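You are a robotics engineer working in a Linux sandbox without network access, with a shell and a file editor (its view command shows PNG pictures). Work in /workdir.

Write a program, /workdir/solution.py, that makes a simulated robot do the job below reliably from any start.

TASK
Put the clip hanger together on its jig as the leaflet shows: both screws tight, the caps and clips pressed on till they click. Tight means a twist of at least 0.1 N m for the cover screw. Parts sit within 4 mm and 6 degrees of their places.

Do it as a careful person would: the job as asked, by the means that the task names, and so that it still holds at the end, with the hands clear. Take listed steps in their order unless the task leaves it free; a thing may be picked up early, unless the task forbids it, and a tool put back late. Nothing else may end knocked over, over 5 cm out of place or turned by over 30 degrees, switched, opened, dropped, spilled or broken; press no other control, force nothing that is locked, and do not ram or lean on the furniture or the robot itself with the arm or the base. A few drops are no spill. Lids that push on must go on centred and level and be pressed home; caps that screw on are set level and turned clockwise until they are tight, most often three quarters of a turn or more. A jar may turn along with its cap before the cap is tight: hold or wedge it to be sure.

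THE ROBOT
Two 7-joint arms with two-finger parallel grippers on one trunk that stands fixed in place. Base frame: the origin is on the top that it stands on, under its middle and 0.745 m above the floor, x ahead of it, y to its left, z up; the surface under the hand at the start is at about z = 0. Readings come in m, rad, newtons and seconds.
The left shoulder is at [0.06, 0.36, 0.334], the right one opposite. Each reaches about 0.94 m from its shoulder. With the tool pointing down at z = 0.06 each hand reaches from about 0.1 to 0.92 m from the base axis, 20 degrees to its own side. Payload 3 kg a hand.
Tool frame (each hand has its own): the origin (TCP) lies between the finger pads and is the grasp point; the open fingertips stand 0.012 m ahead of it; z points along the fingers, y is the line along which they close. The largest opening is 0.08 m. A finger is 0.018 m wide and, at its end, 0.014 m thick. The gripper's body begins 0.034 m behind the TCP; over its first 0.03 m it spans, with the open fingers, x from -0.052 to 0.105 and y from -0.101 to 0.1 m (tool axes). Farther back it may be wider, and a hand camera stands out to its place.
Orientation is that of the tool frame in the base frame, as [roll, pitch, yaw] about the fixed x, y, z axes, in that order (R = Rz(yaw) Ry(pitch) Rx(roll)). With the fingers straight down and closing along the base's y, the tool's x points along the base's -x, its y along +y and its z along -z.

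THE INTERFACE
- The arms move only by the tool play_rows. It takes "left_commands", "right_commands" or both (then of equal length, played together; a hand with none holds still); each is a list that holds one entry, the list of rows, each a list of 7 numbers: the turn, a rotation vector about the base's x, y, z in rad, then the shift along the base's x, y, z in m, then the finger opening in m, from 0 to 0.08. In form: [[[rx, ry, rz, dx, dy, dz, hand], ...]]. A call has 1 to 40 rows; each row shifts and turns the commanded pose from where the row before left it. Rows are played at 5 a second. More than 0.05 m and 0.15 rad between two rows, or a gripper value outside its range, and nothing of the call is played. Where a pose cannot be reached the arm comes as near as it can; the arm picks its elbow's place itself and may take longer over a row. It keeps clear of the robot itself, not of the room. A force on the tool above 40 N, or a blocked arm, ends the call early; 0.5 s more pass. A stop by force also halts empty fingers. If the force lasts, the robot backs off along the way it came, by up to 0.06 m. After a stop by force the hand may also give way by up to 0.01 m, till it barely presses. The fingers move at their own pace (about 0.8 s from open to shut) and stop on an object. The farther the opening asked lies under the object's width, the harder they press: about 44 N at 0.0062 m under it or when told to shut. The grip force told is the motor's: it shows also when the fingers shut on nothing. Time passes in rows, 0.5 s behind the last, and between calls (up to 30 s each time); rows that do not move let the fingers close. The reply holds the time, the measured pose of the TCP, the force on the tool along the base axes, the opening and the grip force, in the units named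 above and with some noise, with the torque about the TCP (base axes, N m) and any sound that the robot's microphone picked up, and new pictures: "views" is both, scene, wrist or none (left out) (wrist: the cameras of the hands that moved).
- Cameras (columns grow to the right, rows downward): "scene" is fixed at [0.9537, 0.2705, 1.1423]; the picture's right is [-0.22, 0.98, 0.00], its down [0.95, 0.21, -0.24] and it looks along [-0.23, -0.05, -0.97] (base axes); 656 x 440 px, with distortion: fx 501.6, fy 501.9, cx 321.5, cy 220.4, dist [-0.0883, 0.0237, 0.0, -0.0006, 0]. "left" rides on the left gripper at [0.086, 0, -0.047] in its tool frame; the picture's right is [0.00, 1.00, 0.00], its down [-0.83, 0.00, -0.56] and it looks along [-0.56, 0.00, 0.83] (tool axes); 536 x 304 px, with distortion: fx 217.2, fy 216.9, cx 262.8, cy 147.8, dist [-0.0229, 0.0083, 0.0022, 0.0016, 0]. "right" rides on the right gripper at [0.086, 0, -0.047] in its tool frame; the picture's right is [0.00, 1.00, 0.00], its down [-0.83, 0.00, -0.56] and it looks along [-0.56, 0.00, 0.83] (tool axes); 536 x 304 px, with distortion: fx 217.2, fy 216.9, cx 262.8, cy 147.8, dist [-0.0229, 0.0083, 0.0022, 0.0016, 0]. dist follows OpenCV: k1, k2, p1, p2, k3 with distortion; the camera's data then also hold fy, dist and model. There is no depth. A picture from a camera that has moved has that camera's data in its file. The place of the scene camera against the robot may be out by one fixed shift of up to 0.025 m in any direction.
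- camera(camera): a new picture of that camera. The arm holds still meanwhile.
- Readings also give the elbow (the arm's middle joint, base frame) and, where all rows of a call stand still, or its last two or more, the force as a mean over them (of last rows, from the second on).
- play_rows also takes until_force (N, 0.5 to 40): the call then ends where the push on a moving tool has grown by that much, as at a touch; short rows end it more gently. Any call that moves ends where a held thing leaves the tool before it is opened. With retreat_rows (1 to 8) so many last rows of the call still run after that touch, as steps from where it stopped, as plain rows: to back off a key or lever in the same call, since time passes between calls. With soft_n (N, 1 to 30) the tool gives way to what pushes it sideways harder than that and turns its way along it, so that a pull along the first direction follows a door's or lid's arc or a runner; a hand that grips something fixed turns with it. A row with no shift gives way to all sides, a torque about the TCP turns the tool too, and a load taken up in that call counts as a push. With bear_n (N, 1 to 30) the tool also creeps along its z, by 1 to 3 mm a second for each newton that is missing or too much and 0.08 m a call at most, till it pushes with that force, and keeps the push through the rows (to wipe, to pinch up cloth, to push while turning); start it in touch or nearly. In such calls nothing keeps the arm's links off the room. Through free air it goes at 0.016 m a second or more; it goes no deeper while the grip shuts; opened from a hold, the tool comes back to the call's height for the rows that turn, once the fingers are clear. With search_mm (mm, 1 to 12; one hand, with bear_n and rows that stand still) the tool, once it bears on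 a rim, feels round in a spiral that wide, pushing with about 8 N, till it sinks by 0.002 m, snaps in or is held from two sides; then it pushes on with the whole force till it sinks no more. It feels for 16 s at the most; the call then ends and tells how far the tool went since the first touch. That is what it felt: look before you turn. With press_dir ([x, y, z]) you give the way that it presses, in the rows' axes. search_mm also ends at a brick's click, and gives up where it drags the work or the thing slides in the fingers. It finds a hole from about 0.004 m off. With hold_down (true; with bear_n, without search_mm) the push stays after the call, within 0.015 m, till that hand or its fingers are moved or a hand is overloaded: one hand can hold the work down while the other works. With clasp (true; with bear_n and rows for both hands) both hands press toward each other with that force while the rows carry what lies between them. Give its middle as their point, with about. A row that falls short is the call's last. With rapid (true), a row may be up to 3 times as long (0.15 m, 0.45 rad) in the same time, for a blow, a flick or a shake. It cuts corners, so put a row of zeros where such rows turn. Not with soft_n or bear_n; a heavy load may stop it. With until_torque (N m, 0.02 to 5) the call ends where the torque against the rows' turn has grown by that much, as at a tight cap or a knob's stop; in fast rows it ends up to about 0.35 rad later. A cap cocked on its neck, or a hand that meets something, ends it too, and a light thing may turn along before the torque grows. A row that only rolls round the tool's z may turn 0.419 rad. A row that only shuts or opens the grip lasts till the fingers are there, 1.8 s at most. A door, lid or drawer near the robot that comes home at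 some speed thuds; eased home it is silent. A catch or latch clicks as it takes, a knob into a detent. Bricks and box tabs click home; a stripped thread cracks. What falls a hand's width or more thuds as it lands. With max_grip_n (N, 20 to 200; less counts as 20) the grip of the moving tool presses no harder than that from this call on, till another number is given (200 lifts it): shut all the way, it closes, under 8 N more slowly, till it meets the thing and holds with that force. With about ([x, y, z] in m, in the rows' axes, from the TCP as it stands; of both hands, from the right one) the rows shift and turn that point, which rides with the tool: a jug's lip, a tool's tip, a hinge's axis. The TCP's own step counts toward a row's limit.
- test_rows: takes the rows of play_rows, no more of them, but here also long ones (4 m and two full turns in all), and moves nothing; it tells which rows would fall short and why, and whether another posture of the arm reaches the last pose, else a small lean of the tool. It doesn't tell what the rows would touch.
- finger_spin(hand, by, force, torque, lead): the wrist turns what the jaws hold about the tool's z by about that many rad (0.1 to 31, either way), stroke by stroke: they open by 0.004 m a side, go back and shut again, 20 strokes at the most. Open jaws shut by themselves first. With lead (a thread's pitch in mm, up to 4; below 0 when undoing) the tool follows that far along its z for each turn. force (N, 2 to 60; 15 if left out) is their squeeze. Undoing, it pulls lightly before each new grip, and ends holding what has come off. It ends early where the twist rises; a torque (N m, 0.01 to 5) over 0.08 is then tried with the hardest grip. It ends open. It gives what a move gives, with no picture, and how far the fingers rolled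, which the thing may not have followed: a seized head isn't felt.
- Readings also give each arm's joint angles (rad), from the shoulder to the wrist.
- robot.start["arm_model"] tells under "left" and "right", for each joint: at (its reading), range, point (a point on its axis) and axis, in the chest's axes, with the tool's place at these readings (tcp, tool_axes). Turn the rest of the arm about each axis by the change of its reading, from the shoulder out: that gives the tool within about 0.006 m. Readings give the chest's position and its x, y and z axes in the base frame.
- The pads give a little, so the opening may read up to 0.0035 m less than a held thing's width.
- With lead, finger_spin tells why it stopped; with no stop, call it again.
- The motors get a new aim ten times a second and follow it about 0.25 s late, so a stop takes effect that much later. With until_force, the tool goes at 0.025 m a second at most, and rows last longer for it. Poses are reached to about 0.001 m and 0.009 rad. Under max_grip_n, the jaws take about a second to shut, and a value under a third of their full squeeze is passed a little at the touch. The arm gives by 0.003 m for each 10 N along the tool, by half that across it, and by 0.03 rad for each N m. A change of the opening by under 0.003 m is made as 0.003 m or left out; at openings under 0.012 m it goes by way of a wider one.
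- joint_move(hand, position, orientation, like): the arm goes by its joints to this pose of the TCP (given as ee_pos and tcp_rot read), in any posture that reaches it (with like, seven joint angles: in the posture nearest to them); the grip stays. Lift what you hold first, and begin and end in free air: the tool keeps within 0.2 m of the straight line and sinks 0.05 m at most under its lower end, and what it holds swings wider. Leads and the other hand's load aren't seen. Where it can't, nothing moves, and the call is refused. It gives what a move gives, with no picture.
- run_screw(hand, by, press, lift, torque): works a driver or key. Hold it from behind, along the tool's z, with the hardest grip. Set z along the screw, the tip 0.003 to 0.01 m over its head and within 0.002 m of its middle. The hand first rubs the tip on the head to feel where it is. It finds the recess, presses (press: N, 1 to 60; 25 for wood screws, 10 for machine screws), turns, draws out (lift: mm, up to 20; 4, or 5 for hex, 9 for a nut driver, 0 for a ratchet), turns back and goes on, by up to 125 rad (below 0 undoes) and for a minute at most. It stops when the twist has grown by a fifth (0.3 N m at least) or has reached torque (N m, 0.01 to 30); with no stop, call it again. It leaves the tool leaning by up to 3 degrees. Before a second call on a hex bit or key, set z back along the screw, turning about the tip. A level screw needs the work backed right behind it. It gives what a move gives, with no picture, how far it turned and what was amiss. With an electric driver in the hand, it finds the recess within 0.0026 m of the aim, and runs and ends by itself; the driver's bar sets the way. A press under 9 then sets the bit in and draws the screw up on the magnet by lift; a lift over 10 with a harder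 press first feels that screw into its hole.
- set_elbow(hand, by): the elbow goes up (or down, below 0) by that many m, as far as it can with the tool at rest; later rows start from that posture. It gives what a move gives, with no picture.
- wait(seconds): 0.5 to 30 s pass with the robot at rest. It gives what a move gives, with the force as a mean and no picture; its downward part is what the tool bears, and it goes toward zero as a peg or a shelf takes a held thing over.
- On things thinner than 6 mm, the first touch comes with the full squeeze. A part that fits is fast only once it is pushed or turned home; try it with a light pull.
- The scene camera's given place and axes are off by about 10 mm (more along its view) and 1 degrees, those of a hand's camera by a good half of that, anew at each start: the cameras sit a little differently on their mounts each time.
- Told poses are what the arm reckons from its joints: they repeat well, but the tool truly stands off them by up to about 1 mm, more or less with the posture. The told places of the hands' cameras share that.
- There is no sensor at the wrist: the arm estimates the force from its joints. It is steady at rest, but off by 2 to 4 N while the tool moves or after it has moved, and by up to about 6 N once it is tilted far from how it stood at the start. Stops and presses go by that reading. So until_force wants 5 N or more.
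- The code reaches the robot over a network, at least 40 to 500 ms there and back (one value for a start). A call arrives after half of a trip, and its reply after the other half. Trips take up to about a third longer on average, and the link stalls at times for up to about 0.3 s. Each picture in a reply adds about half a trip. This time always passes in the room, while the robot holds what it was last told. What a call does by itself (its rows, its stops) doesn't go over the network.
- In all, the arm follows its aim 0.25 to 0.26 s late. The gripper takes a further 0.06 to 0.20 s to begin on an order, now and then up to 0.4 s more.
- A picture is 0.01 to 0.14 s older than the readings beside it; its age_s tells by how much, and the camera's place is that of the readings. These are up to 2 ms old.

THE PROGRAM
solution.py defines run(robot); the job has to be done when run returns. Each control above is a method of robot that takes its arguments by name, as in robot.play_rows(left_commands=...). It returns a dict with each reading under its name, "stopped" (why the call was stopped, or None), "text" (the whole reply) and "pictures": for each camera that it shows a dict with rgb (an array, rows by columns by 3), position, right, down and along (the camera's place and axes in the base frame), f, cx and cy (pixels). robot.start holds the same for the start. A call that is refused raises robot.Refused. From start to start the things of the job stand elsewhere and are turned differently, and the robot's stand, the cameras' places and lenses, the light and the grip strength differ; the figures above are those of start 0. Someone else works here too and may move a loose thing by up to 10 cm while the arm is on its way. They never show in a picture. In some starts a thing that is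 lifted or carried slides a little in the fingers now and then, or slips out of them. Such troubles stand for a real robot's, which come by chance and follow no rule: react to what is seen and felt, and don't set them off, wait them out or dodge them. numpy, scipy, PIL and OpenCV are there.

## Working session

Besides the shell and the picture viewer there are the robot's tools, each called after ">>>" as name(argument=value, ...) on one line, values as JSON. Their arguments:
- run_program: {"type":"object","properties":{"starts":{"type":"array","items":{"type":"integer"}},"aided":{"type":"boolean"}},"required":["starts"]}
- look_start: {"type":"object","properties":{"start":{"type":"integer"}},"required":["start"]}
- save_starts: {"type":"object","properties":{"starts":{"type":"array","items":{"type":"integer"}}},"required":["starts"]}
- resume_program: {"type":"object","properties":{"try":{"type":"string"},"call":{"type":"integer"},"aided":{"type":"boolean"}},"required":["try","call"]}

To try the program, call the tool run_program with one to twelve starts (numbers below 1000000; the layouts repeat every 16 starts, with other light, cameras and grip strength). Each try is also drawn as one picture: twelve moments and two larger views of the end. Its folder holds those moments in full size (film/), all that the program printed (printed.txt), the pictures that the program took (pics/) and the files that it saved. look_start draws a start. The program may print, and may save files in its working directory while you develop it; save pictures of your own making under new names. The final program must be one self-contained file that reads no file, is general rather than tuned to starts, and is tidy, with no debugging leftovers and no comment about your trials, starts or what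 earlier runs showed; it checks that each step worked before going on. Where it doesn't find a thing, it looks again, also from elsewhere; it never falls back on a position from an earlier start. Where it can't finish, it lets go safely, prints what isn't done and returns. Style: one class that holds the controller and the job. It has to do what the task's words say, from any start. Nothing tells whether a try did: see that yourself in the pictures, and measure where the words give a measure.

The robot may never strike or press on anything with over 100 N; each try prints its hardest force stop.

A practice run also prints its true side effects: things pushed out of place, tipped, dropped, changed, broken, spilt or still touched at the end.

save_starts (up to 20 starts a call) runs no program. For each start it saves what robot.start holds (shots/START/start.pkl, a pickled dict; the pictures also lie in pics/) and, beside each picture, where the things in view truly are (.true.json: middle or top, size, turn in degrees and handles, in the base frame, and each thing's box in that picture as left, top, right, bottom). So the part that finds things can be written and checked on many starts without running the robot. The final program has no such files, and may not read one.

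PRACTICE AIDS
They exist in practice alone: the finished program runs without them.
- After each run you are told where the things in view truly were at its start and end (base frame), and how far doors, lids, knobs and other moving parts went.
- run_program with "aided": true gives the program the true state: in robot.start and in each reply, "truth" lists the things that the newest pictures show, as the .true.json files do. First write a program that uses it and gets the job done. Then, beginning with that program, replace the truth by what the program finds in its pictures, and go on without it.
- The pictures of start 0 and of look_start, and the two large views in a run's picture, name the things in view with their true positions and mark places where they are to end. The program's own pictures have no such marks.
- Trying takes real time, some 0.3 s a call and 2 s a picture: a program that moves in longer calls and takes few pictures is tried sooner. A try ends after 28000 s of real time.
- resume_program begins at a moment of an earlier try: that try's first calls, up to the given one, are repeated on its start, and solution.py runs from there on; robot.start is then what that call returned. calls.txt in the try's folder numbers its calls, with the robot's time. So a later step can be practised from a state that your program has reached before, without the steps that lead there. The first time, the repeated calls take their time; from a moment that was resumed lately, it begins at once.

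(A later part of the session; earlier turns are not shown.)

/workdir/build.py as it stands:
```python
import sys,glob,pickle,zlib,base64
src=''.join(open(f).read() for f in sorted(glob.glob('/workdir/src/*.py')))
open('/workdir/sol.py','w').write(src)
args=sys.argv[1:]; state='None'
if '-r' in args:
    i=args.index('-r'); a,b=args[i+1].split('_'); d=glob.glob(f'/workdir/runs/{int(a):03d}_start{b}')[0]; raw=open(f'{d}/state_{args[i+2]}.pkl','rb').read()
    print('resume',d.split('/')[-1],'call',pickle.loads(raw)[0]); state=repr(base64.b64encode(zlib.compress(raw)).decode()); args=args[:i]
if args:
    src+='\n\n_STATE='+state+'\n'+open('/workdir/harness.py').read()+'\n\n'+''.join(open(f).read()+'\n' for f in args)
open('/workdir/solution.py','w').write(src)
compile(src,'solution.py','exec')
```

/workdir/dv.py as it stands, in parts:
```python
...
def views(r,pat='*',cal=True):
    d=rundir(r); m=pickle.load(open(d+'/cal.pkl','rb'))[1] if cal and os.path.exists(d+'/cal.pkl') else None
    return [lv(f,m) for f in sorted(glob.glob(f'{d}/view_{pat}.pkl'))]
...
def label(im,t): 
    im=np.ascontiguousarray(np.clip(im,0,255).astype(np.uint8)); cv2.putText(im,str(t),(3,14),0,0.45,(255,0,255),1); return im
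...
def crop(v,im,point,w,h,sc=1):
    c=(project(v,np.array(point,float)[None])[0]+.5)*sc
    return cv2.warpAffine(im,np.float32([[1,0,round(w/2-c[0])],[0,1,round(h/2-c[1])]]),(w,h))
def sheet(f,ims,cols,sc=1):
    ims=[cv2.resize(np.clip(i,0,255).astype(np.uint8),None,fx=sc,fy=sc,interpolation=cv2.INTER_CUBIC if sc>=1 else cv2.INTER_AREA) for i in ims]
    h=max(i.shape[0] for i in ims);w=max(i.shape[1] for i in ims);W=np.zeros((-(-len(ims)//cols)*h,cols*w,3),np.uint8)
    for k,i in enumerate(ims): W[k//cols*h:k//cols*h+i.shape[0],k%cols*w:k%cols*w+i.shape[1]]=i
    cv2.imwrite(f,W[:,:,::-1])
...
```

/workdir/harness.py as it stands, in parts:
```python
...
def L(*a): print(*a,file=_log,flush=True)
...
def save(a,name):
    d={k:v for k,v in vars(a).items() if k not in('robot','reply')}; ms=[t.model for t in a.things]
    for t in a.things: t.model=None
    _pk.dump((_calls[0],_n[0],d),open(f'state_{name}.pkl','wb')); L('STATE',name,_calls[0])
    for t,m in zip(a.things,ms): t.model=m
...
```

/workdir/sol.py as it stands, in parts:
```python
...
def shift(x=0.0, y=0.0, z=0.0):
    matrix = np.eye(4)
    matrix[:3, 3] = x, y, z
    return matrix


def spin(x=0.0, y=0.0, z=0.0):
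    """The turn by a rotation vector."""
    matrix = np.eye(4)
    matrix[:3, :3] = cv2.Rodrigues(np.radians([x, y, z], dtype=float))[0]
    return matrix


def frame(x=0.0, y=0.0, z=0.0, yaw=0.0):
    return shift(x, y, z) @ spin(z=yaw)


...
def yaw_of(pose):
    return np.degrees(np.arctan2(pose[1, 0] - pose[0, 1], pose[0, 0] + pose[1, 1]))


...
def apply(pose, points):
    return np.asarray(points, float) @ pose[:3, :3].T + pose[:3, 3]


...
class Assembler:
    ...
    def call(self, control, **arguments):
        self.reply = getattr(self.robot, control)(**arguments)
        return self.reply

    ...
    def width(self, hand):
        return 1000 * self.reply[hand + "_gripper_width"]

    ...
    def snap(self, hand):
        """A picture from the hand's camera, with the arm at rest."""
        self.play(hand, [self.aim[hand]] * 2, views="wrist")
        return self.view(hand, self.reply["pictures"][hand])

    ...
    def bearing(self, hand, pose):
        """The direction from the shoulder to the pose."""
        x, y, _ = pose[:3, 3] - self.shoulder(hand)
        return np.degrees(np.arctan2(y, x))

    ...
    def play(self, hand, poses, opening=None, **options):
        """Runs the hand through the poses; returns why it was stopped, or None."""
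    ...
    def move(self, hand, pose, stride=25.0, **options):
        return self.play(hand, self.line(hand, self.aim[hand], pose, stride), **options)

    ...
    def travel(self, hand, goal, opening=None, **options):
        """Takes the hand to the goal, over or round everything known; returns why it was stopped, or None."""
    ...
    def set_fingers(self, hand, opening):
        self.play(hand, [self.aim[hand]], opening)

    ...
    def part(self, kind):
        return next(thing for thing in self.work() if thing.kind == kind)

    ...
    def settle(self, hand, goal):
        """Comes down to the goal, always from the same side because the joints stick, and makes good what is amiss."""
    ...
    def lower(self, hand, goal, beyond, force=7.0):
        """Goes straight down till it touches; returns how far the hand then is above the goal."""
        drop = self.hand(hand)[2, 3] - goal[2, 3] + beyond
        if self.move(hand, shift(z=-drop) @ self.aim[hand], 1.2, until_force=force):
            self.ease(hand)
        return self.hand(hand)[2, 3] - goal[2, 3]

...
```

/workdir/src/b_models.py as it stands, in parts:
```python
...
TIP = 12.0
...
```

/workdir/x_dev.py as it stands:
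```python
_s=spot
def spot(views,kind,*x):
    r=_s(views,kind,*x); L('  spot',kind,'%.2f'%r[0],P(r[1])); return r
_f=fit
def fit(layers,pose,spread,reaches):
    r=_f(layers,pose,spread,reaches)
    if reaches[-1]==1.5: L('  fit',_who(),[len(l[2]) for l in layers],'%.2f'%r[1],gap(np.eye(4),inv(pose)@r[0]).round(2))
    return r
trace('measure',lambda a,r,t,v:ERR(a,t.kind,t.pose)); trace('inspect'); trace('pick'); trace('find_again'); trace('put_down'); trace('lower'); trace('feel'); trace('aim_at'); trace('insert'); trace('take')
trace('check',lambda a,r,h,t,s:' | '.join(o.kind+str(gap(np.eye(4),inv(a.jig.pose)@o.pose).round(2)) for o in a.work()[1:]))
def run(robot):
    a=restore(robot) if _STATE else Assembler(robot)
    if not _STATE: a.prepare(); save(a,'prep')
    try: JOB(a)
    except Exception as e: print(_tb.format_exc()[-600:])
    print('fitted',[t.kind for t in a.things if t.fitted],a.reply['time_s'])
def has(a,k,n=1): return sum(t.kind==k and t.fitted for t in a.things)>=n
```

```bash
cd /workdir && ls runs/020_start0/ && cut -c1-230 runs/020_start0/log.txt | tail -60
```

```text
calls.txt
film
film.png
log.txt
pics
printed.txt
solution.py
state_cover.pkl
state_held.pkl
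state_in.pkl
view_061_inspect.pkl
view_062_pick.pkl
view_063_aimat.pkl
view_064_aimat.pkl
view_065_check.pkl
view_066_inspect.pkl
view_067_pick.pkl
view_068_inspect.pkl
view_069_pick.pkl
view_070_inspect.pkl
view_071_pick.pkl
view_072_inspect.pkl
view_073_pick.pkl
view_074_JOB.pkl
view_075_JOB.pkl
view_076_JOB.pkl
view_077_JOB.pkl
view_078_JOB.pkl
view_079_JOB.pkl
view_080_JOB.pkl
view_081_JOB.pkl
inspect right screw(679.5 -2.0 14.2 y-124.4 t74.0) -> [v70] 
   #232 586s travel r   (674.5 -10.7 68.1 y-124.4 t0.2) w24.8 F [0. 1. 3.]  
   #233 587s pick r  views=wrist (674.5 -10.7 68.1 y-124.5 t0.2) w24.8 F [0. 1. 3.]  
  fit refinescrew [30] 0.39 [ 0.04  0.09  0.    0.    0.   -1.66]
measure screw(680.5 -2.6 14.2 y-128.4 t74.0) [v71] -> True err [ 1.  -0.2  0.3] yaw -0.4 tilt 74
  fit refinescrew [30, 30] 0.46 [ 0.05 -0.23 -0.   -0.    0.    1.54]
measure screw(679.1 -1.8 14.2 y-121.8 t74.0) [v70 v71] -> True err [0.3 0.  0.3] yaw 0.2 tilt 74
   #234 588s pick r   (674.6 -10.3 53.5 y-121.8 t0.2) w24.8 F [1. 1. 3.]  
   #235 590s pick r  until_f=8 (674.6 -9.8 24.7 y-121.8 t0.2) w24.8 F [-1. -1.  6.]  
   #236 592s setfingers r   (674.7 -9.6 24.7 y-121.8 t0.2) w9.7 F [-1. -0.  7.]  
pick right screw(679.1 -1.8 14.2 y-121.8 t74.0) {pose=(-7.1 0.0 12.6 y0.0 t74.0) width=11 opening=25 play=8 suits=False cost=1.57} [v70] -> True 
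   #237 593s raiseelbow r set_elbow by=0.30 (675.6 -10.2 24.5 y-121.8 t0.2) w9.7 F [3. 1. 7.]  {'right hand out of reach, approached as far as the arm can': 'row 1'}
   #238 595s travel r   (674.0 -9.5 36.5 y-149.6 t0.1) w9.7 F [1. 1. 2.]  
   #239 598s putdown r  until_f=6 (673.5 -9.4 24.6 y-150.1 t0.1) w9.7 F [1. 1. 4.] row 8 (right hand): TOUCH 
   #240 598s ease r   (673.5 -9.8 25.7 y-150.1 t0.1) w9.7 F [1. 1. 3.]  
   #241 599s setfingers r   (673.5 -9.8 25.7 y-150.1 t0.1) w17.7 F [1. 1. 3.]  
   #242 601s letgo r   (673.2 -9.3 55.5 y-150.1 t0.1) w17.7 F [2. 0. 2.]  
put_down right (681.0 -5.0 14.2 y-150.0 t74.0) -> None 
   #243 610s travel r   (430.0 -479.4 320.7 y-0.0 t0.3) w17.7 F [0. 0. 3.]  
   #244 610s raiseelbow l set_elbow by=0.30 (428.9 620.4 320.1 y0.3 t0.4) w25.0 F [ 0.  0. -1.]  {'left hand out of reach, approached as far as the arm can': 'row 1'}
   #245 620s travel l   (674.2 -49.3 41.0 y-90.1 t20.4) w25.0 F [-0.  0.  0.]  
   #246 621s inspect l  views=wrist (674.2 -49.3 41.1 y-90.1 t20.4) w25.0 F [-0.  1.  0.]  
  spot screw 1.26 (665.0 -8.8 17.5 y0.0 t74.0)
  spot screw 1.28 (664.0 -8.8 14.2 y0.0 t74.0)
  fit refinescrew [32] 0.57 [-0.01 -0.05  0.   -0.   -0.    0.25]
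measure screw(680.4 -3.4 14.2 y-149.3 t74.0) [v72] -> True err [0.2 1.9 0.3] yaw -0.3 tilt 74
inspect left screw(680.4 -3.4 14.2 y-149.3 t74.0) -> [v72] 
   #247 625s travel l   (665.1 -11.5 71.9 y-148.9 t45.0) w25.0 F [ 0. -2.  2.]  
   #248 626s pick l  views=wrist (665.1 -11.5 72.1 y-148.9 t45.1) w25.0 F [ 0. -1.  2.]  
  fit refinescrew [24] 0.46 [-0.    0.14 -0.   -0.    0.    0.37]
measure screw(682.7 -3.5 14.2 y-150.9 t74.0) [v73] -> True err [2.4 2.  0.3] yaw 0.1 tilt 74
  fit refinescrew [32, 24] 0.55 [ 0.01 -0.05  0.    0.   -0.    0.29]
measure screw(680.4 -3.3 14.2 y-148.7 t74.0) [v72 v73] -> True err [0.2 2.  0.3] yaw 0.3 tilt 74
   #249 628s pick l   (665.3 -11.9 57.5 y-148.4 t45.2) w25.0 F [ 1. -1.  2.]  
   #250 630s pick l  until_f=8 (664.9 -11.7 26.7 y-148.5 t45.2) w25.0 F [-1. -1.  3.]  
   #251 631s setfingers l   (664.9 -11.8 26.9 y-148.6 t45.2) w9.5 F [-0. -1.  3.]  
pick left screw(680.4 -3.3 14.2 y-148.7 t74.0) {pose=(-8.2 0.0 19.5 y0.0 t29.0) width=11 opening=25 play=2 suits=True cost=0.57} [v72] -> True 
take screw [(664.2 194.7 30.5 y0.0 t0.0) (664.2 194.7 30.5 y-30.0 t0.0) (664.2 194.7 30.5 y30.0 t0.0) (664.2 194.7 30.5 y-60.0 t0.0) (664.2 194.7 30.5 y60.0 t0.0) (664.2 194.7 30.5 y-90.0 t0.0)] -> [left (664.2 194.7 30.5 y30.0 t0
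STATE held 251
   #252 632s JOB l  views=wrist (664.9 -11.7 26.9 y-148.6 t45.2) w9.5 F [-0. -1.  3.]  
   #253 633s JOB l   (664.6 -11.5 41.8 y-148.6 t45.2) w9.5 F [-0. -1.  2.]  
   #254 634s JOB l  views=wrist (664.8 -11.7 41.8 y-148.6 t45.2) w9.5 F [-0. -1.  2.]  
   #255 640s travel l   (657.4 191.1 79.7 y30.3 t28.6) w9.5 F [-0. -1.  2.]  
   #256 642s JOB l  views=wrist (657.3 191.0 79.6 y30.1 t28.7) w9.5 F [-1. -1.  2.]  
   #257 643s raiseelbow l set_elbow by=0.30 (657.4 191.4 79.8 y30.3 t28.7) w9.5 F [0. 0. 1.]  {'left hand out of reach, approached as far as the arm can': 'row 1'}
   #258 644s travel l   (657.6 190.9 58.4 y30.1 t28.7) w9.5 F [-1. -1.  2.]  
   #259 645s JOB l  views=wrist (657.5 190.7 58.7 y30.1 t28.6) w9.5 F [-1. -1.  2.]  
   #260 647s settle l   (657.3 191.3 56.3 y30.1 t28.7) w9.5 F [-1. -1.  3.]  
   #261 650s settle l   (658.2 191.3 58.6 y30.3 t29.2) w9.5 F [-0. -1.  3.]  
   #262 652s lower l  until_f=6 (657.6 190.6 49.3 y30.3 t29.2) w9.5 F [-1. -1.  5.]  
lower left (658.0 191.2 50.9 y30.0 t29.0) 2 6 -> -1.56 
   #263 653s JOB l  views=wrist (657.6 190.6 49.3 y30.3 t29.2) w9.5 F [-1. -1.  5.]  
   #264 654s setfingers l   (657.8 190.1 49.3 y30.3 t29.2) w19.3 F [ 1. -1.  5.]  
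   #265 655s JOB l  views=wrist (657.8 190.1 49.3 y30.3 t29.2) w19.3 F [ 1. -0.  6.]  
   #266 656s setfingers l   (657.8 190.1 49.3 y30.3 t29.2) w19.3 F [ 1. -1.  5.]  
   #267 658s letgo l   (657.7 191.2 78.2 y30.3 t29.2) w16.3 F [-0. -1.  0.]  
   #268 659s JOB l  views=wrist (657.8 191.1 78.0 y30.3 t29.2) w16.3 F [-0. -1.  1.]  
   #269 662s travel l   (702.2 170.7 66.4 y0.3 t20.3) w16.3 F [-1.  1. -0.]  
   #270 663s JOB l  views=wrist (702.3 170.8 66.5 y0.4 t20.3) w16.3 F [-2.  1. -1.]  
STATE in 270
```

```bash
cd /workdir && cat > t12.py <<'EOF'
exec(open('dv.py').read().split("if __name__")[0])
vs=views('20_0','07[4-9]*',cal=False)+views('20_0','08*',cal=False)
ims=[]
for v in vs:
    im=cv2.resize(v.raw,None,fx=4,fy=4,interpolation=cv2.INTER_CUBIC)
    p=apply(v.hand,(0,0,-12)) if v.name[:3]!='081' else (665,170,35)
    ims.append(label(crop(v,im,p,380,330,4),v.name))
sheet('v/a.png',ims,4)
EOF
python3 t12.py
```

```text
(no output)
```

View /workdir/v/a.png

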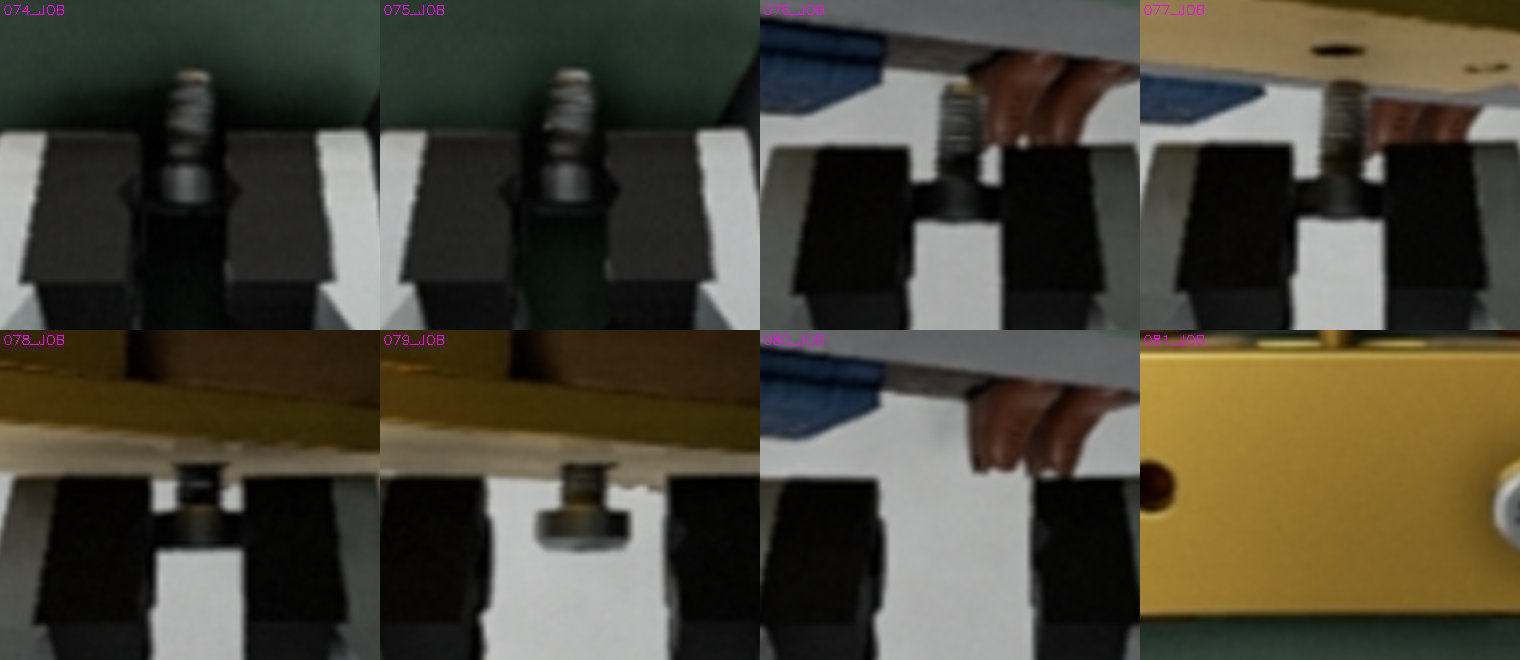

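```bash
cd /workdir && cat > x_spin.py <<'EOF'
def JOB(a):
    hand='left'
    c=a.part('cover').pose
    top=apply(c,(24,0,5))
    goal=frame(*top,0)@shift(z=TIP)
    goal=frame(*goal[:3,3],a.bearing(hand,goal)-45)
    a.travel(hand,shift(z=25)@goal,22); a.snap(hand)
    a.settle(hand,shift(z=12)@goal); a.snap(hand)
    z=a.lower(hand,goal,3,6)
    a.move(hand,shift(z=1.5)@a.aim[hand]); a.snap(hand)
    for k in range(4):
        r=a.call('finger_spin',hand=hand,by=15,force=15,torque=0.25,lead=0.05)
        L(r['text'][:100],'...',r['text'][-500:]); L(r[hand+'_joint angles'],r[hand+'_torque'])
        a.aim[hand]=a.hand(hand); a.opening[hand]=a.width(hand); a.snap(hand)
        L([ (t['centre'],t['yaw']) for t in a.reply.get('truth',{}).get('things',[]) if t['name']=='cover screw'] if isinstance(a.reply.get('truth'),dict) else [(t['centre'],t['yaw']) for t in a.reply.get('truth') or [] if t['name']=='cover screw'])
        if r['stopped']: break
    save(a,'spun')
    a.move(hand,shift(z=25)@a.aim[hand]); a.snap(hand)
EOF
python3 build.py x_dev.py x_spin.py -r 20_0 in
```

```text
resume 020_start0 call 270
```

>>> resume_program(try="020_start0", call=270, aided=true)

```text
start 0: the program ran to its end; ended at 943 s after 20 calls; force stops 0; side effects: none; picture: runs/021_start0/film.png
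truly, at the start (base frame, m): pinned yoke middle [0.85, -0.16, 0.012], turned 89.0 degrees; brass hook middle [0.473, -0.292, 0.005], turned 87.0 degrees; left hanger arm middle [0.822, 0.209, 0.017], turned 59.0 degrees; right hanger arm middle [0.734, 0.422, 0.017], turned 21.0 degrees; yoke cover middle [0.585, -0.165, 0.021], turned 180.0 degrees; cranked trouser bar middle [0.671, 0.536, 0.008], turned 180.0 degrees; cover screw middle [0.725, -0.075, 0.004], turned -48.0 degrees; cover screw middle [0.707, -0.266, 0.012], turned 18.0 degrees; domed cap middle [0.462, -0.112, 0.008], turned -164.0 degrees; trouser clip middle [0.632, 0.637, 0.007], turned 163.0 degrees; domed cap middle [0.505, 0.186, 0.008], turned -133.0 degrees; trouser clip middle [0.475, 0.336, 0.007], turned -39.0 degrees; fittings board middle [0.667, -0.205, 0.009], turned 90.0 degrees; stubby screwdriver middle [0.501, 0.636, 0.052], turned -77.0 degrees; leaflet middle [0.307, 0.21, 0.133], turned 95.0 degrees; screwdriver stand middle [0.5, 0.638, 0.019], turned 106.0 degrees
truly, at the end (base frame, m): pinned yoke middle [0.665, 0.169, 0.024], turned 90.0 degrees; brass hook middle [0.62, 0.17, 0.023], turned 90.0 degrees; left hanger arm middle [0.693, 0.073, 0.033], turned 90.0 degrees; right hanger arm middle [0.694, 0.266, 0.033], turned 90.0 degrees; yoke cover middle [0.664, 0.169, 0.032], turned -90.0 degrees; cranked trouser bar middle [0.671, 0.536, 0.008], turned 180.0 degrees; cover screw middle [0.725, -0.075, 0.004], turned -48.0 degrees; cover screw middle [0.665, 0.193, 0.031], turned 110.0 degrees; domed cap middle [0.462, -0.112, 0.008], turned -164.0 degrees; trouser clip middle [0.632, 0.637, 0.007], turned 163.0 degrees; domed cap middle [0.505, 0.186, 0.008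], turned -133.0 degrees; trouser clip middle [0.475, 0.336, 0.007], turned -39.0 degrees; leaflet middle [0.307, 0.21, 0.133], turned 95.0 degrees; fittings board middle [0.667, -0.205, 0.009], turned 90.0 degrees
fitted ['yoke', 'cover', 'right arm', 'left arm', 'hook'] 942.6
```

```bash
cd /workdir && cut -c1-700 runs/021_start0/log.txt | tail -60
```

```text
right_tcp_rot: [3.138, 0.004, -3.14]
right_contact_force: [-0.1, 0.2, 2.1]
right_mean force: [-0.06, 0.2, 2.05]
right_torque: [0.07, 0.06, -0.17]
right_gripper_width: 0.0177
right_grasp_force: 0.0
right_joint angles: [-0.171, -0.483, -0.134, 2.585, -0.068, 1.035, -0.257]
right_elbow: [-0.015, -0.358, 0.6521]
chest position: [-0.0001, 0.0, 0.3339]
chest axes: [[1.0, 0.0, 0.0], [0.0, 1.0, 0.0], [0.0, 0.0, 1.0]]
fingers rolled: 14.992
strokes: 6
[-0.162, 0.733, 0.438, 1.885, -0.51, 0.625, -1.731] [0.2, -0.02, 0.13]
   #284 800s JOB l  views=wrist (664.3 194.4 46.5 y-133.3 t0.6) w17.8 F [-1.  0. -0.]  
[([0.725, -0.075, 0.004], -48.0), ([0.665, 0.193, 0.032], -91.0)]
   #285 863s JOB l finger_spin by=15 force=15 torque=0.25 lead=0.05 (663.0 195.2 48.1 y175.0 t0.5) w17.1 F [0. 0. 1.]  {'fingers rolled': 10.315, 'strokes': 8}
time_s: 863.0
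left_ee_pos: [0.663, 0.1952, 0.0481]
left_tcp_rot: [3.142, -0.008, -0.087]
left_contac ... 981, 0.509]
right_ee_pos: [0.4299, -0.4793, 0.3207]
right_tcp_rot: [3.138, 0.004, -3.142]
right_contact_force: [0.0, 0.2, 1.5]
right_mean force: [0.01, 0.11, 1.48]
right_torque: [-0.04, -0.01, -0.12]
right_gripper_width: 0.0177
right_grasp_force: 0.0
right_joint angles: [-0.171, -0.483, -0.134, 2.585, -0.068, 1.035, -0.257]
right_elbow: [-0.015, -0.358, 0.6521]
chest position: [-0.0001, 0.0, 0.3339]
chest axes: [[1.0, 0.0, 0.0], [0.0, 1.0, 0.0], [0.0, 0.0, 1.0]]
fingers rolled: 10.315
strokes: 8
[-0.307, 0.785, 0.593, 1.874, -0.679, 0.682, -2.538] [0.37, -0.07, -0.06]
   #286 864s JOB l  views=wrist (663.0 195.2 48.2 y175.0 t0.5) w17.1 F [0. 0. 2.]  
[([0.725, -0.075, 0.004], -48.0), ([0.665, 0.194, 0.031], 136.0)]
   #287 939s JOB l finger_spin by=15 force=15 torque=0.25 lead=0.05 (664.6 193.8 47.0 y-98.4 t0.8) w16.9 F [-1.  0.  0.]  {'fingers rolled': 11.886, 'strokes': 7}
time_s: 939.4
left_ee_pos: [0.6646, 0.1938, 0.047]
left_tcp_rot: [3.133, -0.012, 1.424]
left_contact ... 469, 0.5249]
right_ee_pos: [0.4299, -0.4792, 0.3207]
right_tcp_rot: [3.138, 0.004, -3.142]
right_contact_force: [0.4, 0.7, 1.2]
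right_mean force: [0.42, 0.63, 1.14]
right_torque: [-0.03, 0.05, -0.06]
right_gripper_width: 0.0177
right_grasp_force: 0.0
right_joint angles: [-0.171, -0.483, -0.134, 2.585, -0.068, 1.033, -0.257]
right_elbow: [-0.015, -0.358, 0.6521]
chest position: [-0.0001, 0.0, 0.3339]
chest axes: [[1.0, 0.0, 0.0], [0.0, 1.0, 0.0], [0.0, 0.0, 1.0]]
fingers rolled: 11.886
strokes: 7
[-0.051, 0.702, 0.323, 1.89, -0.393, 0.606, -1.19] [0.11, -0.19, 0.04]
   #288 940s JOB l  views=wrist (664.6 193.8 47.0 y-98.4 t0.8) w16.9 F [-1.  1. -0.]  
[([0.725, -0.075, 0.004], -48.0), ([0.665, 0.193, 0.031], 110.0)]
STATE spun 288
   #289 942s JOB l   (664.0 193.6 72.6 y-98.4 t0.8) w16.9 F [-1. -0. -1.]  
   #290 943s JOB l  views=wrist (664.2 193.4 72.6 y-98.4 t0.8) w16.9 F [-1. -0. -0.]  
```

```bash
cd /workdir && grep -E '^   #|^\[' runs/021_start0/log.txt | cut -c1-250 | head -22; tail -25 runs/021_start0/calls.txt | cut -c1-200
```

```text
   #271 664s raiseelbow l set_elbow by=0.30 (702.1 170.9 66.6 y0.4 t20.3) w16.3 F [-2.  2. -1.]  {'left hand out of reach, approached as far as the arm can': 'row 1'}
   #272 668s travel l   (663.3 193.5 70.5 y-59.9 t0.2) w22.3 F [-0. -0.  0.]  
   #273 669s JOB l  views=wrist (663.4 193.3 70.7 y-59.9 t0.2) w22.3 F [-0. -0.  0.]  
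   #274 671s settle l   (663.3 193.3 57.5 y-60.1 t0.2) w22.3 F [-1. -0.  1.]  
   #275 673s settle l   (664.8 194.7 59.8 y-60.1 t0.3) w22.3 F [-1.  0.  0.]  
   #276 674s JOB l  views=wrist (664.8 194.8 59.8 y-60.1 t0.3) w22.3 F [-1.  0.  0.]  
   #277 678s lower l  until_f=6 (664.5 195.2 46.3 y-60.1 t0.3) w22.3 F [-1. -0.  2.] row 14 (left hand): TOUCH 
   #278 678s ease l   (664.5 195.3 47.2 y-60.1 t0.3) w22.3 F [-1.  0.  1.]  
   #279 679s JOB l   (664.4 195.2 48.1 y-60.0 t0.3) w22.3 F [-1. -0.  1.]  
   #280 680s JOB l  views=wrist (664.4 195.2 48.1 y-60.0 t0.3) w22.3 F [-1. -0.  1.]  
   #281 740s JOB l finger_spin by=15 force=15 torque=0.25 lead=0.05 (664.2 194.4 46.2 y-172.5 t0.1) w17.8 F [-1. -2.  0.]  {'fingers rolled': 14.504, 'strokes': 7}
[-0.284, 0.784, 0.571, 1.866, -0.651, 0.684, -2.337] [0.43, -0.33, -0.11]
   #282 742s JOB l  views=wrist (664.2 194.3 46.2 y-172.5 t0.1) w17.8 F [-1. -1. -0.]  
[([0.725, -0.075, 0.004], -48.0), ([0.665, 0.194, 0.034], 46.0)]
   #283 800s JOB l finger_spin by=15 force=15 torque=0.25 lead=0.05 (664.3 194.4 46.5 y-133.3 t0.6) w17.8 F [-1.  0. -0.]  {'fingers rolled': 14.992, 'strokes': 6}
[-0.162, 0.733, 0.438, 1.885, -0.51, 0.625, -1.731] [0.2, -0.02, 0.13]
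   #284 800s JOB l  views=wrist (664.3 194.4 46.5 y-133.3 t0.6) w17.8 F [-1.  0. -0.]  
[([0.725, -0.075, 0.004], -48.0), ([0.665, 0.193, 0.032], -91.0)]
   #285 863s JOB l finger_spin by=15 force=15 torque=0.25 lead=0.05 (663.0 195.2 48.1 y175.0 t0.5) w17.1 F [0. 0. 1.]  {'fingers rolled': 10.315, 'strokes': 8}
[-0.307, 0.785, 0.593, 1.874, -0.679, 0.682, -2.538] [0.37, -0.07, -0.06]
   #286 864s JOB l  views=wrist (663.0 195.2 48.2 y175.0 t0.5) w17.1 F [0. 0. 2.]  
[([0.725, -0.075, 0.004], -48.0), ([0.665, 0.194, 0.031], 136.0)]
266 656.1 s play_rows
267 657.6 s play_rows
268 658.6 s play_rows
269 661.8 s play_rows
270 662.9 s play_rows
271 664.0 s set_elbow
272 667.6 s play_rows
273 668.6 s play_rows
274 670.8 s play_rows
275 672.8 s play_rows
276 673.9 s play_rows
277 677.6 s play_rows
278 678.4 s play_rows
279 679.3 s play_rows
280 680.3 s play_rows
281 740.5 s finger_spin
282 741.5 s play_rows
283 799.5 s finger_spin
284 800.5 s play_rows
285 863.0 s finger_spin
286 864.0 s play_rows
287 939.4 s finger_spin
288 940.4 s play_rows
289 941.6 s play_rows
290 942.6 s play_rows
```

```bash
cd /workdir && cat > x_spin.py <<'EOF'
def TX(r): return ' | '.join(l for l in r['text'].split('\n') if not l.startswith(('right_','chest','left_joint','left_elbow','left_ee','left_tcp','truth')))
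def TR(a,name):
    t=a.reply.get('truth') or []
    if isinstance(t,dict): t=t['things']
    return [x for x in t if x['name']==name]
def JOB(a):
    hand='left'
    c=a.part('cover').pose
    top=apply(c,(24,0,5))
    goal=frame(*top,0)@shift(z=TIP)
    goal=frame(*goal[:3,3],a.bearing(hand,goal)-45)
    a.travel(hand,shift(z=25)@goal,22)
    a.settle(hand,shift(z=12)@goal)
    z=a.lower(hand,goal,3,6)
    a.move(hand,shift(z=5.5)@a.aim[hand]); a.snap(hand)
    for k in range(3):
        r=a.call('finger_spin',hand=hand,by=25,force=20,torque=0.2,lead=1)
        L(TX(r))
        a.aim[hand]=a.hand(hand); a.opening[hand]=a.width(hand); a.snap(hand)
        L(TR(a,'cover screw')[-1])
        if r['stopped']: break
    save(a,'spun')
    a.move(hand,shift(z=25)@a.aim[hand]); a.snap(hand)
EOF
python3 build.py x_dev.py x_spin.py -r 20_0 in
```

```text
resume 020_start0 call 270
```

>>> resume_program(try="020_start0", call=270, aided=true)

```text
start 0: the program ran to its end; ended at 874 s after 16 calls; force stops 0; side effects: none; picture: runs/022_start0/film.png
truly, at the start (base frame, m): pinned yoke middle [0.85, -0.16, 0.012], turned 89.0 degrees; brass hook middle [0.473, -0.292, 0.005], turned 87.0 degrees; left hanger arm middle [0.822, 0.209, 0.017], turned 59.0 degrees; right hanger arm middle [0.734, 0.422, 0.017], turned 21.0 degrees; yoke cover middle [0.585, -0.165, 0.021], turned 180.0 degrees; cranked trouser bar middle [0.671, 0.536, 0.008], turned 180.0 degrees; cover screw middle [0.725, -0.075, 0.004], turned -48.0 degrees; cover screw middle [0.707, -0.266, 0.012], turned 18.0 degrees; domed cap middle [0.462, -0.112, 0.008], turned -164.0 degrees; trouser clip middle [0.632, 0.637, 0.007], turned 163.0 degrees; domed cap middle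 [0.505, 0.186, 0.008], turned -133.0 degrees; trouser clip middle [0.475, 0.336, 0.007], turned -39.0 degrees; fittings board middle [0.667, -0.205, 0.009], turned 90.0 degrees; stubby screwdriver middle [0.501, 0.636, 0.052], turned -77.0 degrees; leaflet middle [0.307, 0.21, 0.133], turned 95.0 degrees; screwdriver stand middle [0.5, 0.638, 0.019], turned 106.0 degrees
truly, at the end (base frame, m): pinned yoke middle [0.665, 0.17, 0.024], turned 90.0 degrees; brass hook middle [0.62, 0.17, 0.023], turned 91.0 degrees; left hanger arm middle [0.693, 0.074, 0.033], turned 90.0 degrees; right hanger arm middle [0.693, 0.267, 0.033], turned 90.0 degrees; yoke cover middle [0.664, 0.17, 0.033], turned -90.0 degrees; cranked trouser bar middle [0.671, 0.536, 0.008], turned 180.0 degrees; cover screw middle [0.725, -0.075, 0.004], turned -48.0 degrees; cover screw middle [0.665, 0.194, 0.031], turned 142.0 degrees; domed cap middle [0.462, -0.112, 0.008], turned -164.0 degrees; trouser clip middle [0.632, 0.637, 0.007], turned 163.0 degrees; domed cap middle [0.505, 0.186, 0.008], turned -133.0 degrees; trouser clip middle [0.475, 0.336, 0.007], turned -39.0 degrees; leaflet middle [0.307, 0.21, 0.133], turned 95.0 degrees; fittings board middle [0.667, -0.205, 0.009], turned 90.0 degrees
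fitted ['yoke', 'cover', 'right arm', 'left arm', 'hook'] 873.6
```

```bash
cd /workdir && cut -c1-650 runs/022_start0/log.txt | tail -16
```

```text
   #278 678s JOB l  views=wrist (664.1 194.4 52.7 y-60.5 t0.3) w22.3 F [-1.  0.  0.]  
   #279 740s JOB l finger_spin by=25 force=20 torque=0.20 lead=1 (663.8 194.0 49.7 y117.4 t0.4) w17.3 F [-1. -1.  1.]  {'fingers rolled': 18.85, 'strokes': 7}
time_s: 740.4 | left_contact_force: [-0.9, -0.7, 0.6] | left_mean force: [-1.06, -0.64, 0.4] | left_torque: [0.34, -0.08, -0.17] | left_gripper_width: 0.0173 | left_grasp_force: 0.1 | fingers rolled: 18.85 | strokes: 7
   #280 742s JOB l  views=wrist (663.8 194.0 49.7 y117.4 t0.4) w17.3 F [-1. -1.  0.]  
{'name': 'cover screw', 'centre': [0.665, 0.193, 0.034], 'size': [0.011, 0.011, 0.015], 'yaw': -162.0, 'tilt': 0, 'foot_top_z': [0.026, 0.041]}
   #281 802s JOB l finger_spin by=25 force=20 torque=0.20 lead=1 (662.1 195.8 48.6 y115.8 t0.8) w16.3 F [-0.  0. -0.]  {'fingers rolled': 15.708, 'strokes': 6}
time_s: 801.5 | left_contact_force: [-0.2, 0.3, -0.3] | left_mean force: [0.33, 0.51, -0.19] | left_torque: [0.35, 0.01, 0.14] | left_gripper_width: 0.0163 | left_grasp_force: 0.0 | fingers rolled: 15.708 | strokes: 6
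   #282 803s JOB l  views=wrist (662.1 195.8 48.6 y115.8 t0.8) w16.3 F [ 0.  0. -0.]  
{'name': 'cover screw', 'centre': [0.665, 0.193, 0.032], 'size': [0.011, 0.011, 0.015], 'yaw': 156.0, 'tilt': 0, 'foot_top_z': [0.024, 0.039]}
   #283 870s JOB l finger_spin by=25 force=20 torque=0.20 lead=1 (664.2 194.3 48.7 y124.9 t1.2) w17.3 F [-1.  1.  1.]  {'fingers rolled': 15.533, 'strokes': 6}
time_s: 870.3 | left_contact_force: [-1.0, 1.1, 1.1] | left_mean force: [-1.1, 0.99, 1.12] | left_torque: [0.21, -0.13, -0.05] | left_gripper_width: 0.0173 | left_grasp_force: 0.0 | fingers rolled: 15.533 | strokes: 6
   #284 871s JOB l  views=wrist (664.2 194.3 48.7 y124.9 t1.2) w17.3 F [-1.  1.  1.]  
{'name': 'cover screw', 'centre': [0.665, 0.194, 0.031], 'size': [0.011, 0.011, 0.015], 'yaw': 142.0, 'tilt': 0, 'foot_top_z': [0.024, 0.039]}
STATE spun 284
   #285 872s JOB l   (663.1 194.0 73.4 y124.9 t1.2) w17.3 F [-1.  0. -0.]  
   #286 874s JOB l  views=wrist (663.3 193.9 73.3 y124.9 t1.2) w17.3 F [-1.  0. -0.]  
```

```bash
cd /workdir && cat >> harness.py <<'EOF'
def TX(r): return ' | '.join(l for l in r['text'].split('\n') if not l.startswith(('right_','chest','left_joint','left_elbow','left_ee','left_tcp','truth')))
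def TR(a,name):
    t=a.reply.get('truth') or []
    if isinstance(t,dict): t=t['things']
    return [x for x in t if x['name']==name]
EOF
cat > x_spin.py <<'EOF'
def JOB(a):
    hand='left'
    c=a.part('cover').pose
    top=apply(c,(24,0,5))
    goal=frame(*top,0)@shift(z=TIP+1)
    goal=frame(*goal[:3,3],a.bearing(hand,goal)+10)
    a.move(hand,shift(z=15)@a.aim[hand]); a.move(hand,shift(z=15)@goal,opening=22)
    a.settle(hand,shift(z=6)@goal); a.move(hand,goal,2)
    def show():
        r=a.reply; print('yaw %.1f w%.1f'%(yaw_of(a.hand(hand)),a.width(hand)),r[hand+'_torque'],r[hand+'_grasp_force'],r['stopped'],r.get('sound'),[t['yaw'] for t in TR(a,'cover screw')][-1:])
    for k in range(2):
        a.play(hand,[a.aim[hand]@spin(z=-3)]*3,views='wrist'); show()
    a.set_fingers(hand,0); show()
    for k in range(9):
        a.play(hand,[a.aim[hand]@spin(z=-3-k*1.5)]*3,views='wrist'); show()
    a.set_fingers(hand,20); show()
    a.move(hand,shift(z=25)@a.aim[hand]); a.snap(hand)
EOF
python3 build.py x_dev.py x_spin.py -r 22_0 spun
```

```text
resume 022_start0 call 284
```

>>> resume_program(try="022_start0", call=284, aided=true)

```text
start 0: the program ran to its end; ended at 903 s after 20 calls; force stops 0; side effects: none; picture: runs/023_start0/film.png
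truly, at the start (base frame, m): pinned yoke middle [0.85, -0.16, 0.012], turned 89.0 degrees; brass hook middle [0.473, -0.292, 0.005], turned 87.0 degrees; left hanger arm middle [0.822, 0.209, 0.017], turned 59.0 degrees; right hanger arm middle [0.734, 0.422, 0.017], turned 21.0 degrees; yoke cover middle [0.585, -0.165, 0.021], turned 180.0 degrees; cranked trouser bar middle [0.671, 0.536, 0.008], turned 180.0 degrees; cover screw middle [0.725, -0.075, 0.004], turned -48.0 degrees; cover screw middle [0.707, -0.266, 0.012], turned 18.0 degrees; domed cap middle [0.462, -0.112, 0.008], turned -164.0 degrees; trouser clip middle [0.632, 0.637, 0.007], turned 163.0 degrees; domed cap middle [0.505, 0.186, 0.008], turned -133.0 degrees; trouser clip middle [0.475, 0.336, 0.007], turned -39.0 degrees; fittings board middle [0.667, -0.205, 0.009], turned 90.0 degrees; stubby screwdriver middle [0.501, 0.636, 0.052], turned -77.0 degrees; leaflet middle [0.307, 0.21, 0.133], turned 95.0 degrees; screwdriver stand middle [0.5, 0.638, 0.019], turned 106.0 degrees
truly, at the end (base frame, m): pinned yoke middle [0.665, 0.169, 0.024], turned 90.0 degrees; brass hook middle [0.62, 0.169, 0.023], turned 90.0 degrees; left hanger arm middle [0.693, 0.073, 0.033], turned 90.0 degrees; right hanger arm middle [0.693, 0.266, 0.033], turned 90.0 degrees; yoke cover middle [0.664, 0.17, 0.032], turned -90.0 degrees; cranked trouser bar middle [0.671, 0.536, 0.008], turned 180.0 degrees; cover screw middle [0.725, -0.075, 0.004], turned -48.0 degrees; cover screw middle [0.665, 0.193, 0.031], turned 117.0 degrees; domed cap middle [0.462, -0.112, 0.008], turned -164.0 degrees; trouser clip middle [0.632, 0.637, 0.007], turned 163.0 degrees; domed cap middle [0.505, 0.186, 0.008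], turned -133.0 degrees; trouser clip middle [0.475, 0.336, 0.007], turned -39.0 degrees; leaflet middle [0.307, 0.21, 0.133], turned 95.0 degrees; fittings board middle [0.667, -0.205, 0.009], turned 90.0 degrees
yaw -8.1 w22.2 [0.23, -0.1, 0.19] 0.0 None None [142.0]
yaw -11.2 w22.2 [0.3, -0.14, 0.05] 0.0 None None [142.0]
yaw -11.2 w9.0 [0.33, -0.09, 0.04] 44.0 None None [142.0]
yaw -14.0 w8.9 [0.36, -0.15, -0.03] 43.6 None None [142.0]
yaw -18.6 w8.9 [0.34, -0.29, 0.14] 43.7 None None [138.0]
yaw -24.6 w8.9 [0.13, -0.02, 0.12] 43.6 None None [132.0]
yaw -32.1 w8.9 [0.12, -0.12, 0.24] 43.5 None None [125.0]
yaw -41.0 w8.9 [0.15, -0.05, 0.28] 43.6 None None [119.0]
yaw -51.7 w9.0 [0.24, -0.28, 0.09] 44.1 None None [118.0]
yaw -63.6 w9.5 [0.26, -0.01, 0.07] 43.7 None None [118.0]
yaw -77.3 w9.0 [0.13, -0.19, 0.04] 44.2 None None [117.0]
yaw -92.3 w9.0 [0.08, -0.28, 0.11] 43.5 None None [117.0]
yaw -92.3 w19.9 [0.08, -0.25, 0.06] 0.0 None None [117.0]
fitted ['yoke', 'cover', 'right arm', 'left arm', 'hook'] 902.8
```

```bash
cd /workdir
ls runs/010_start0 | grep view | head -40 | tr '\n' ' '; python3 - <<'EOF'
exec(open('dv.py').read().split("if __name__")[0])
vs=views('10_0','*calibrate*',cal=False)
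print([v.name for v in vs])
sheet('v/a.png',[label(v.raw.copy(),v.name) for v in (vs[7],vs[11])],1,2)
EOF
```

```text
view_001_findjig.pkl view_002_findjig.pkl view_003_findjig.pkl view_004_findjig.pkl view_005_prepare.pkl view_006_prepare.pkl view_007_prepare.pkl view_008_prepare.pkl view_009_calibrate.pkl view_010_calibrate.pkl view_011_calibrate.pkl view_012_calibrate.pkl view_013_calibrate.pkl view_014_calibrate.pkl view_015_calibrate.pkl view_016_calibrate.pkl view_017_calibrate.pkl view_018_calibrate.pkl view_019_calibrate.pkl view_020_calibrate.pkl view_021_calibrate.pkl view_022_calibrate.pkl view_023_survey.pkl view_024_survey.pkl view_025_survey.pkl view_026_survey.pkl view_027_survey.pkl view_028_survey.pkl view_029_survey.pkl view_030_survey.pkl view_031_survey.pkl view_032_survey.pkl view_033_survey.pkl view_034_survey.pkl ['009_calibrate', '010_calibrate', '011_calibrate', '012_calibrate', '013_calibrate', '014_calibrate', '015_calibrate', '016_calibrate', '017_calibrate', '018_calibrate', '019_calibrate', '020_calibrate', '021_calibrate', '022_calibrate']
```

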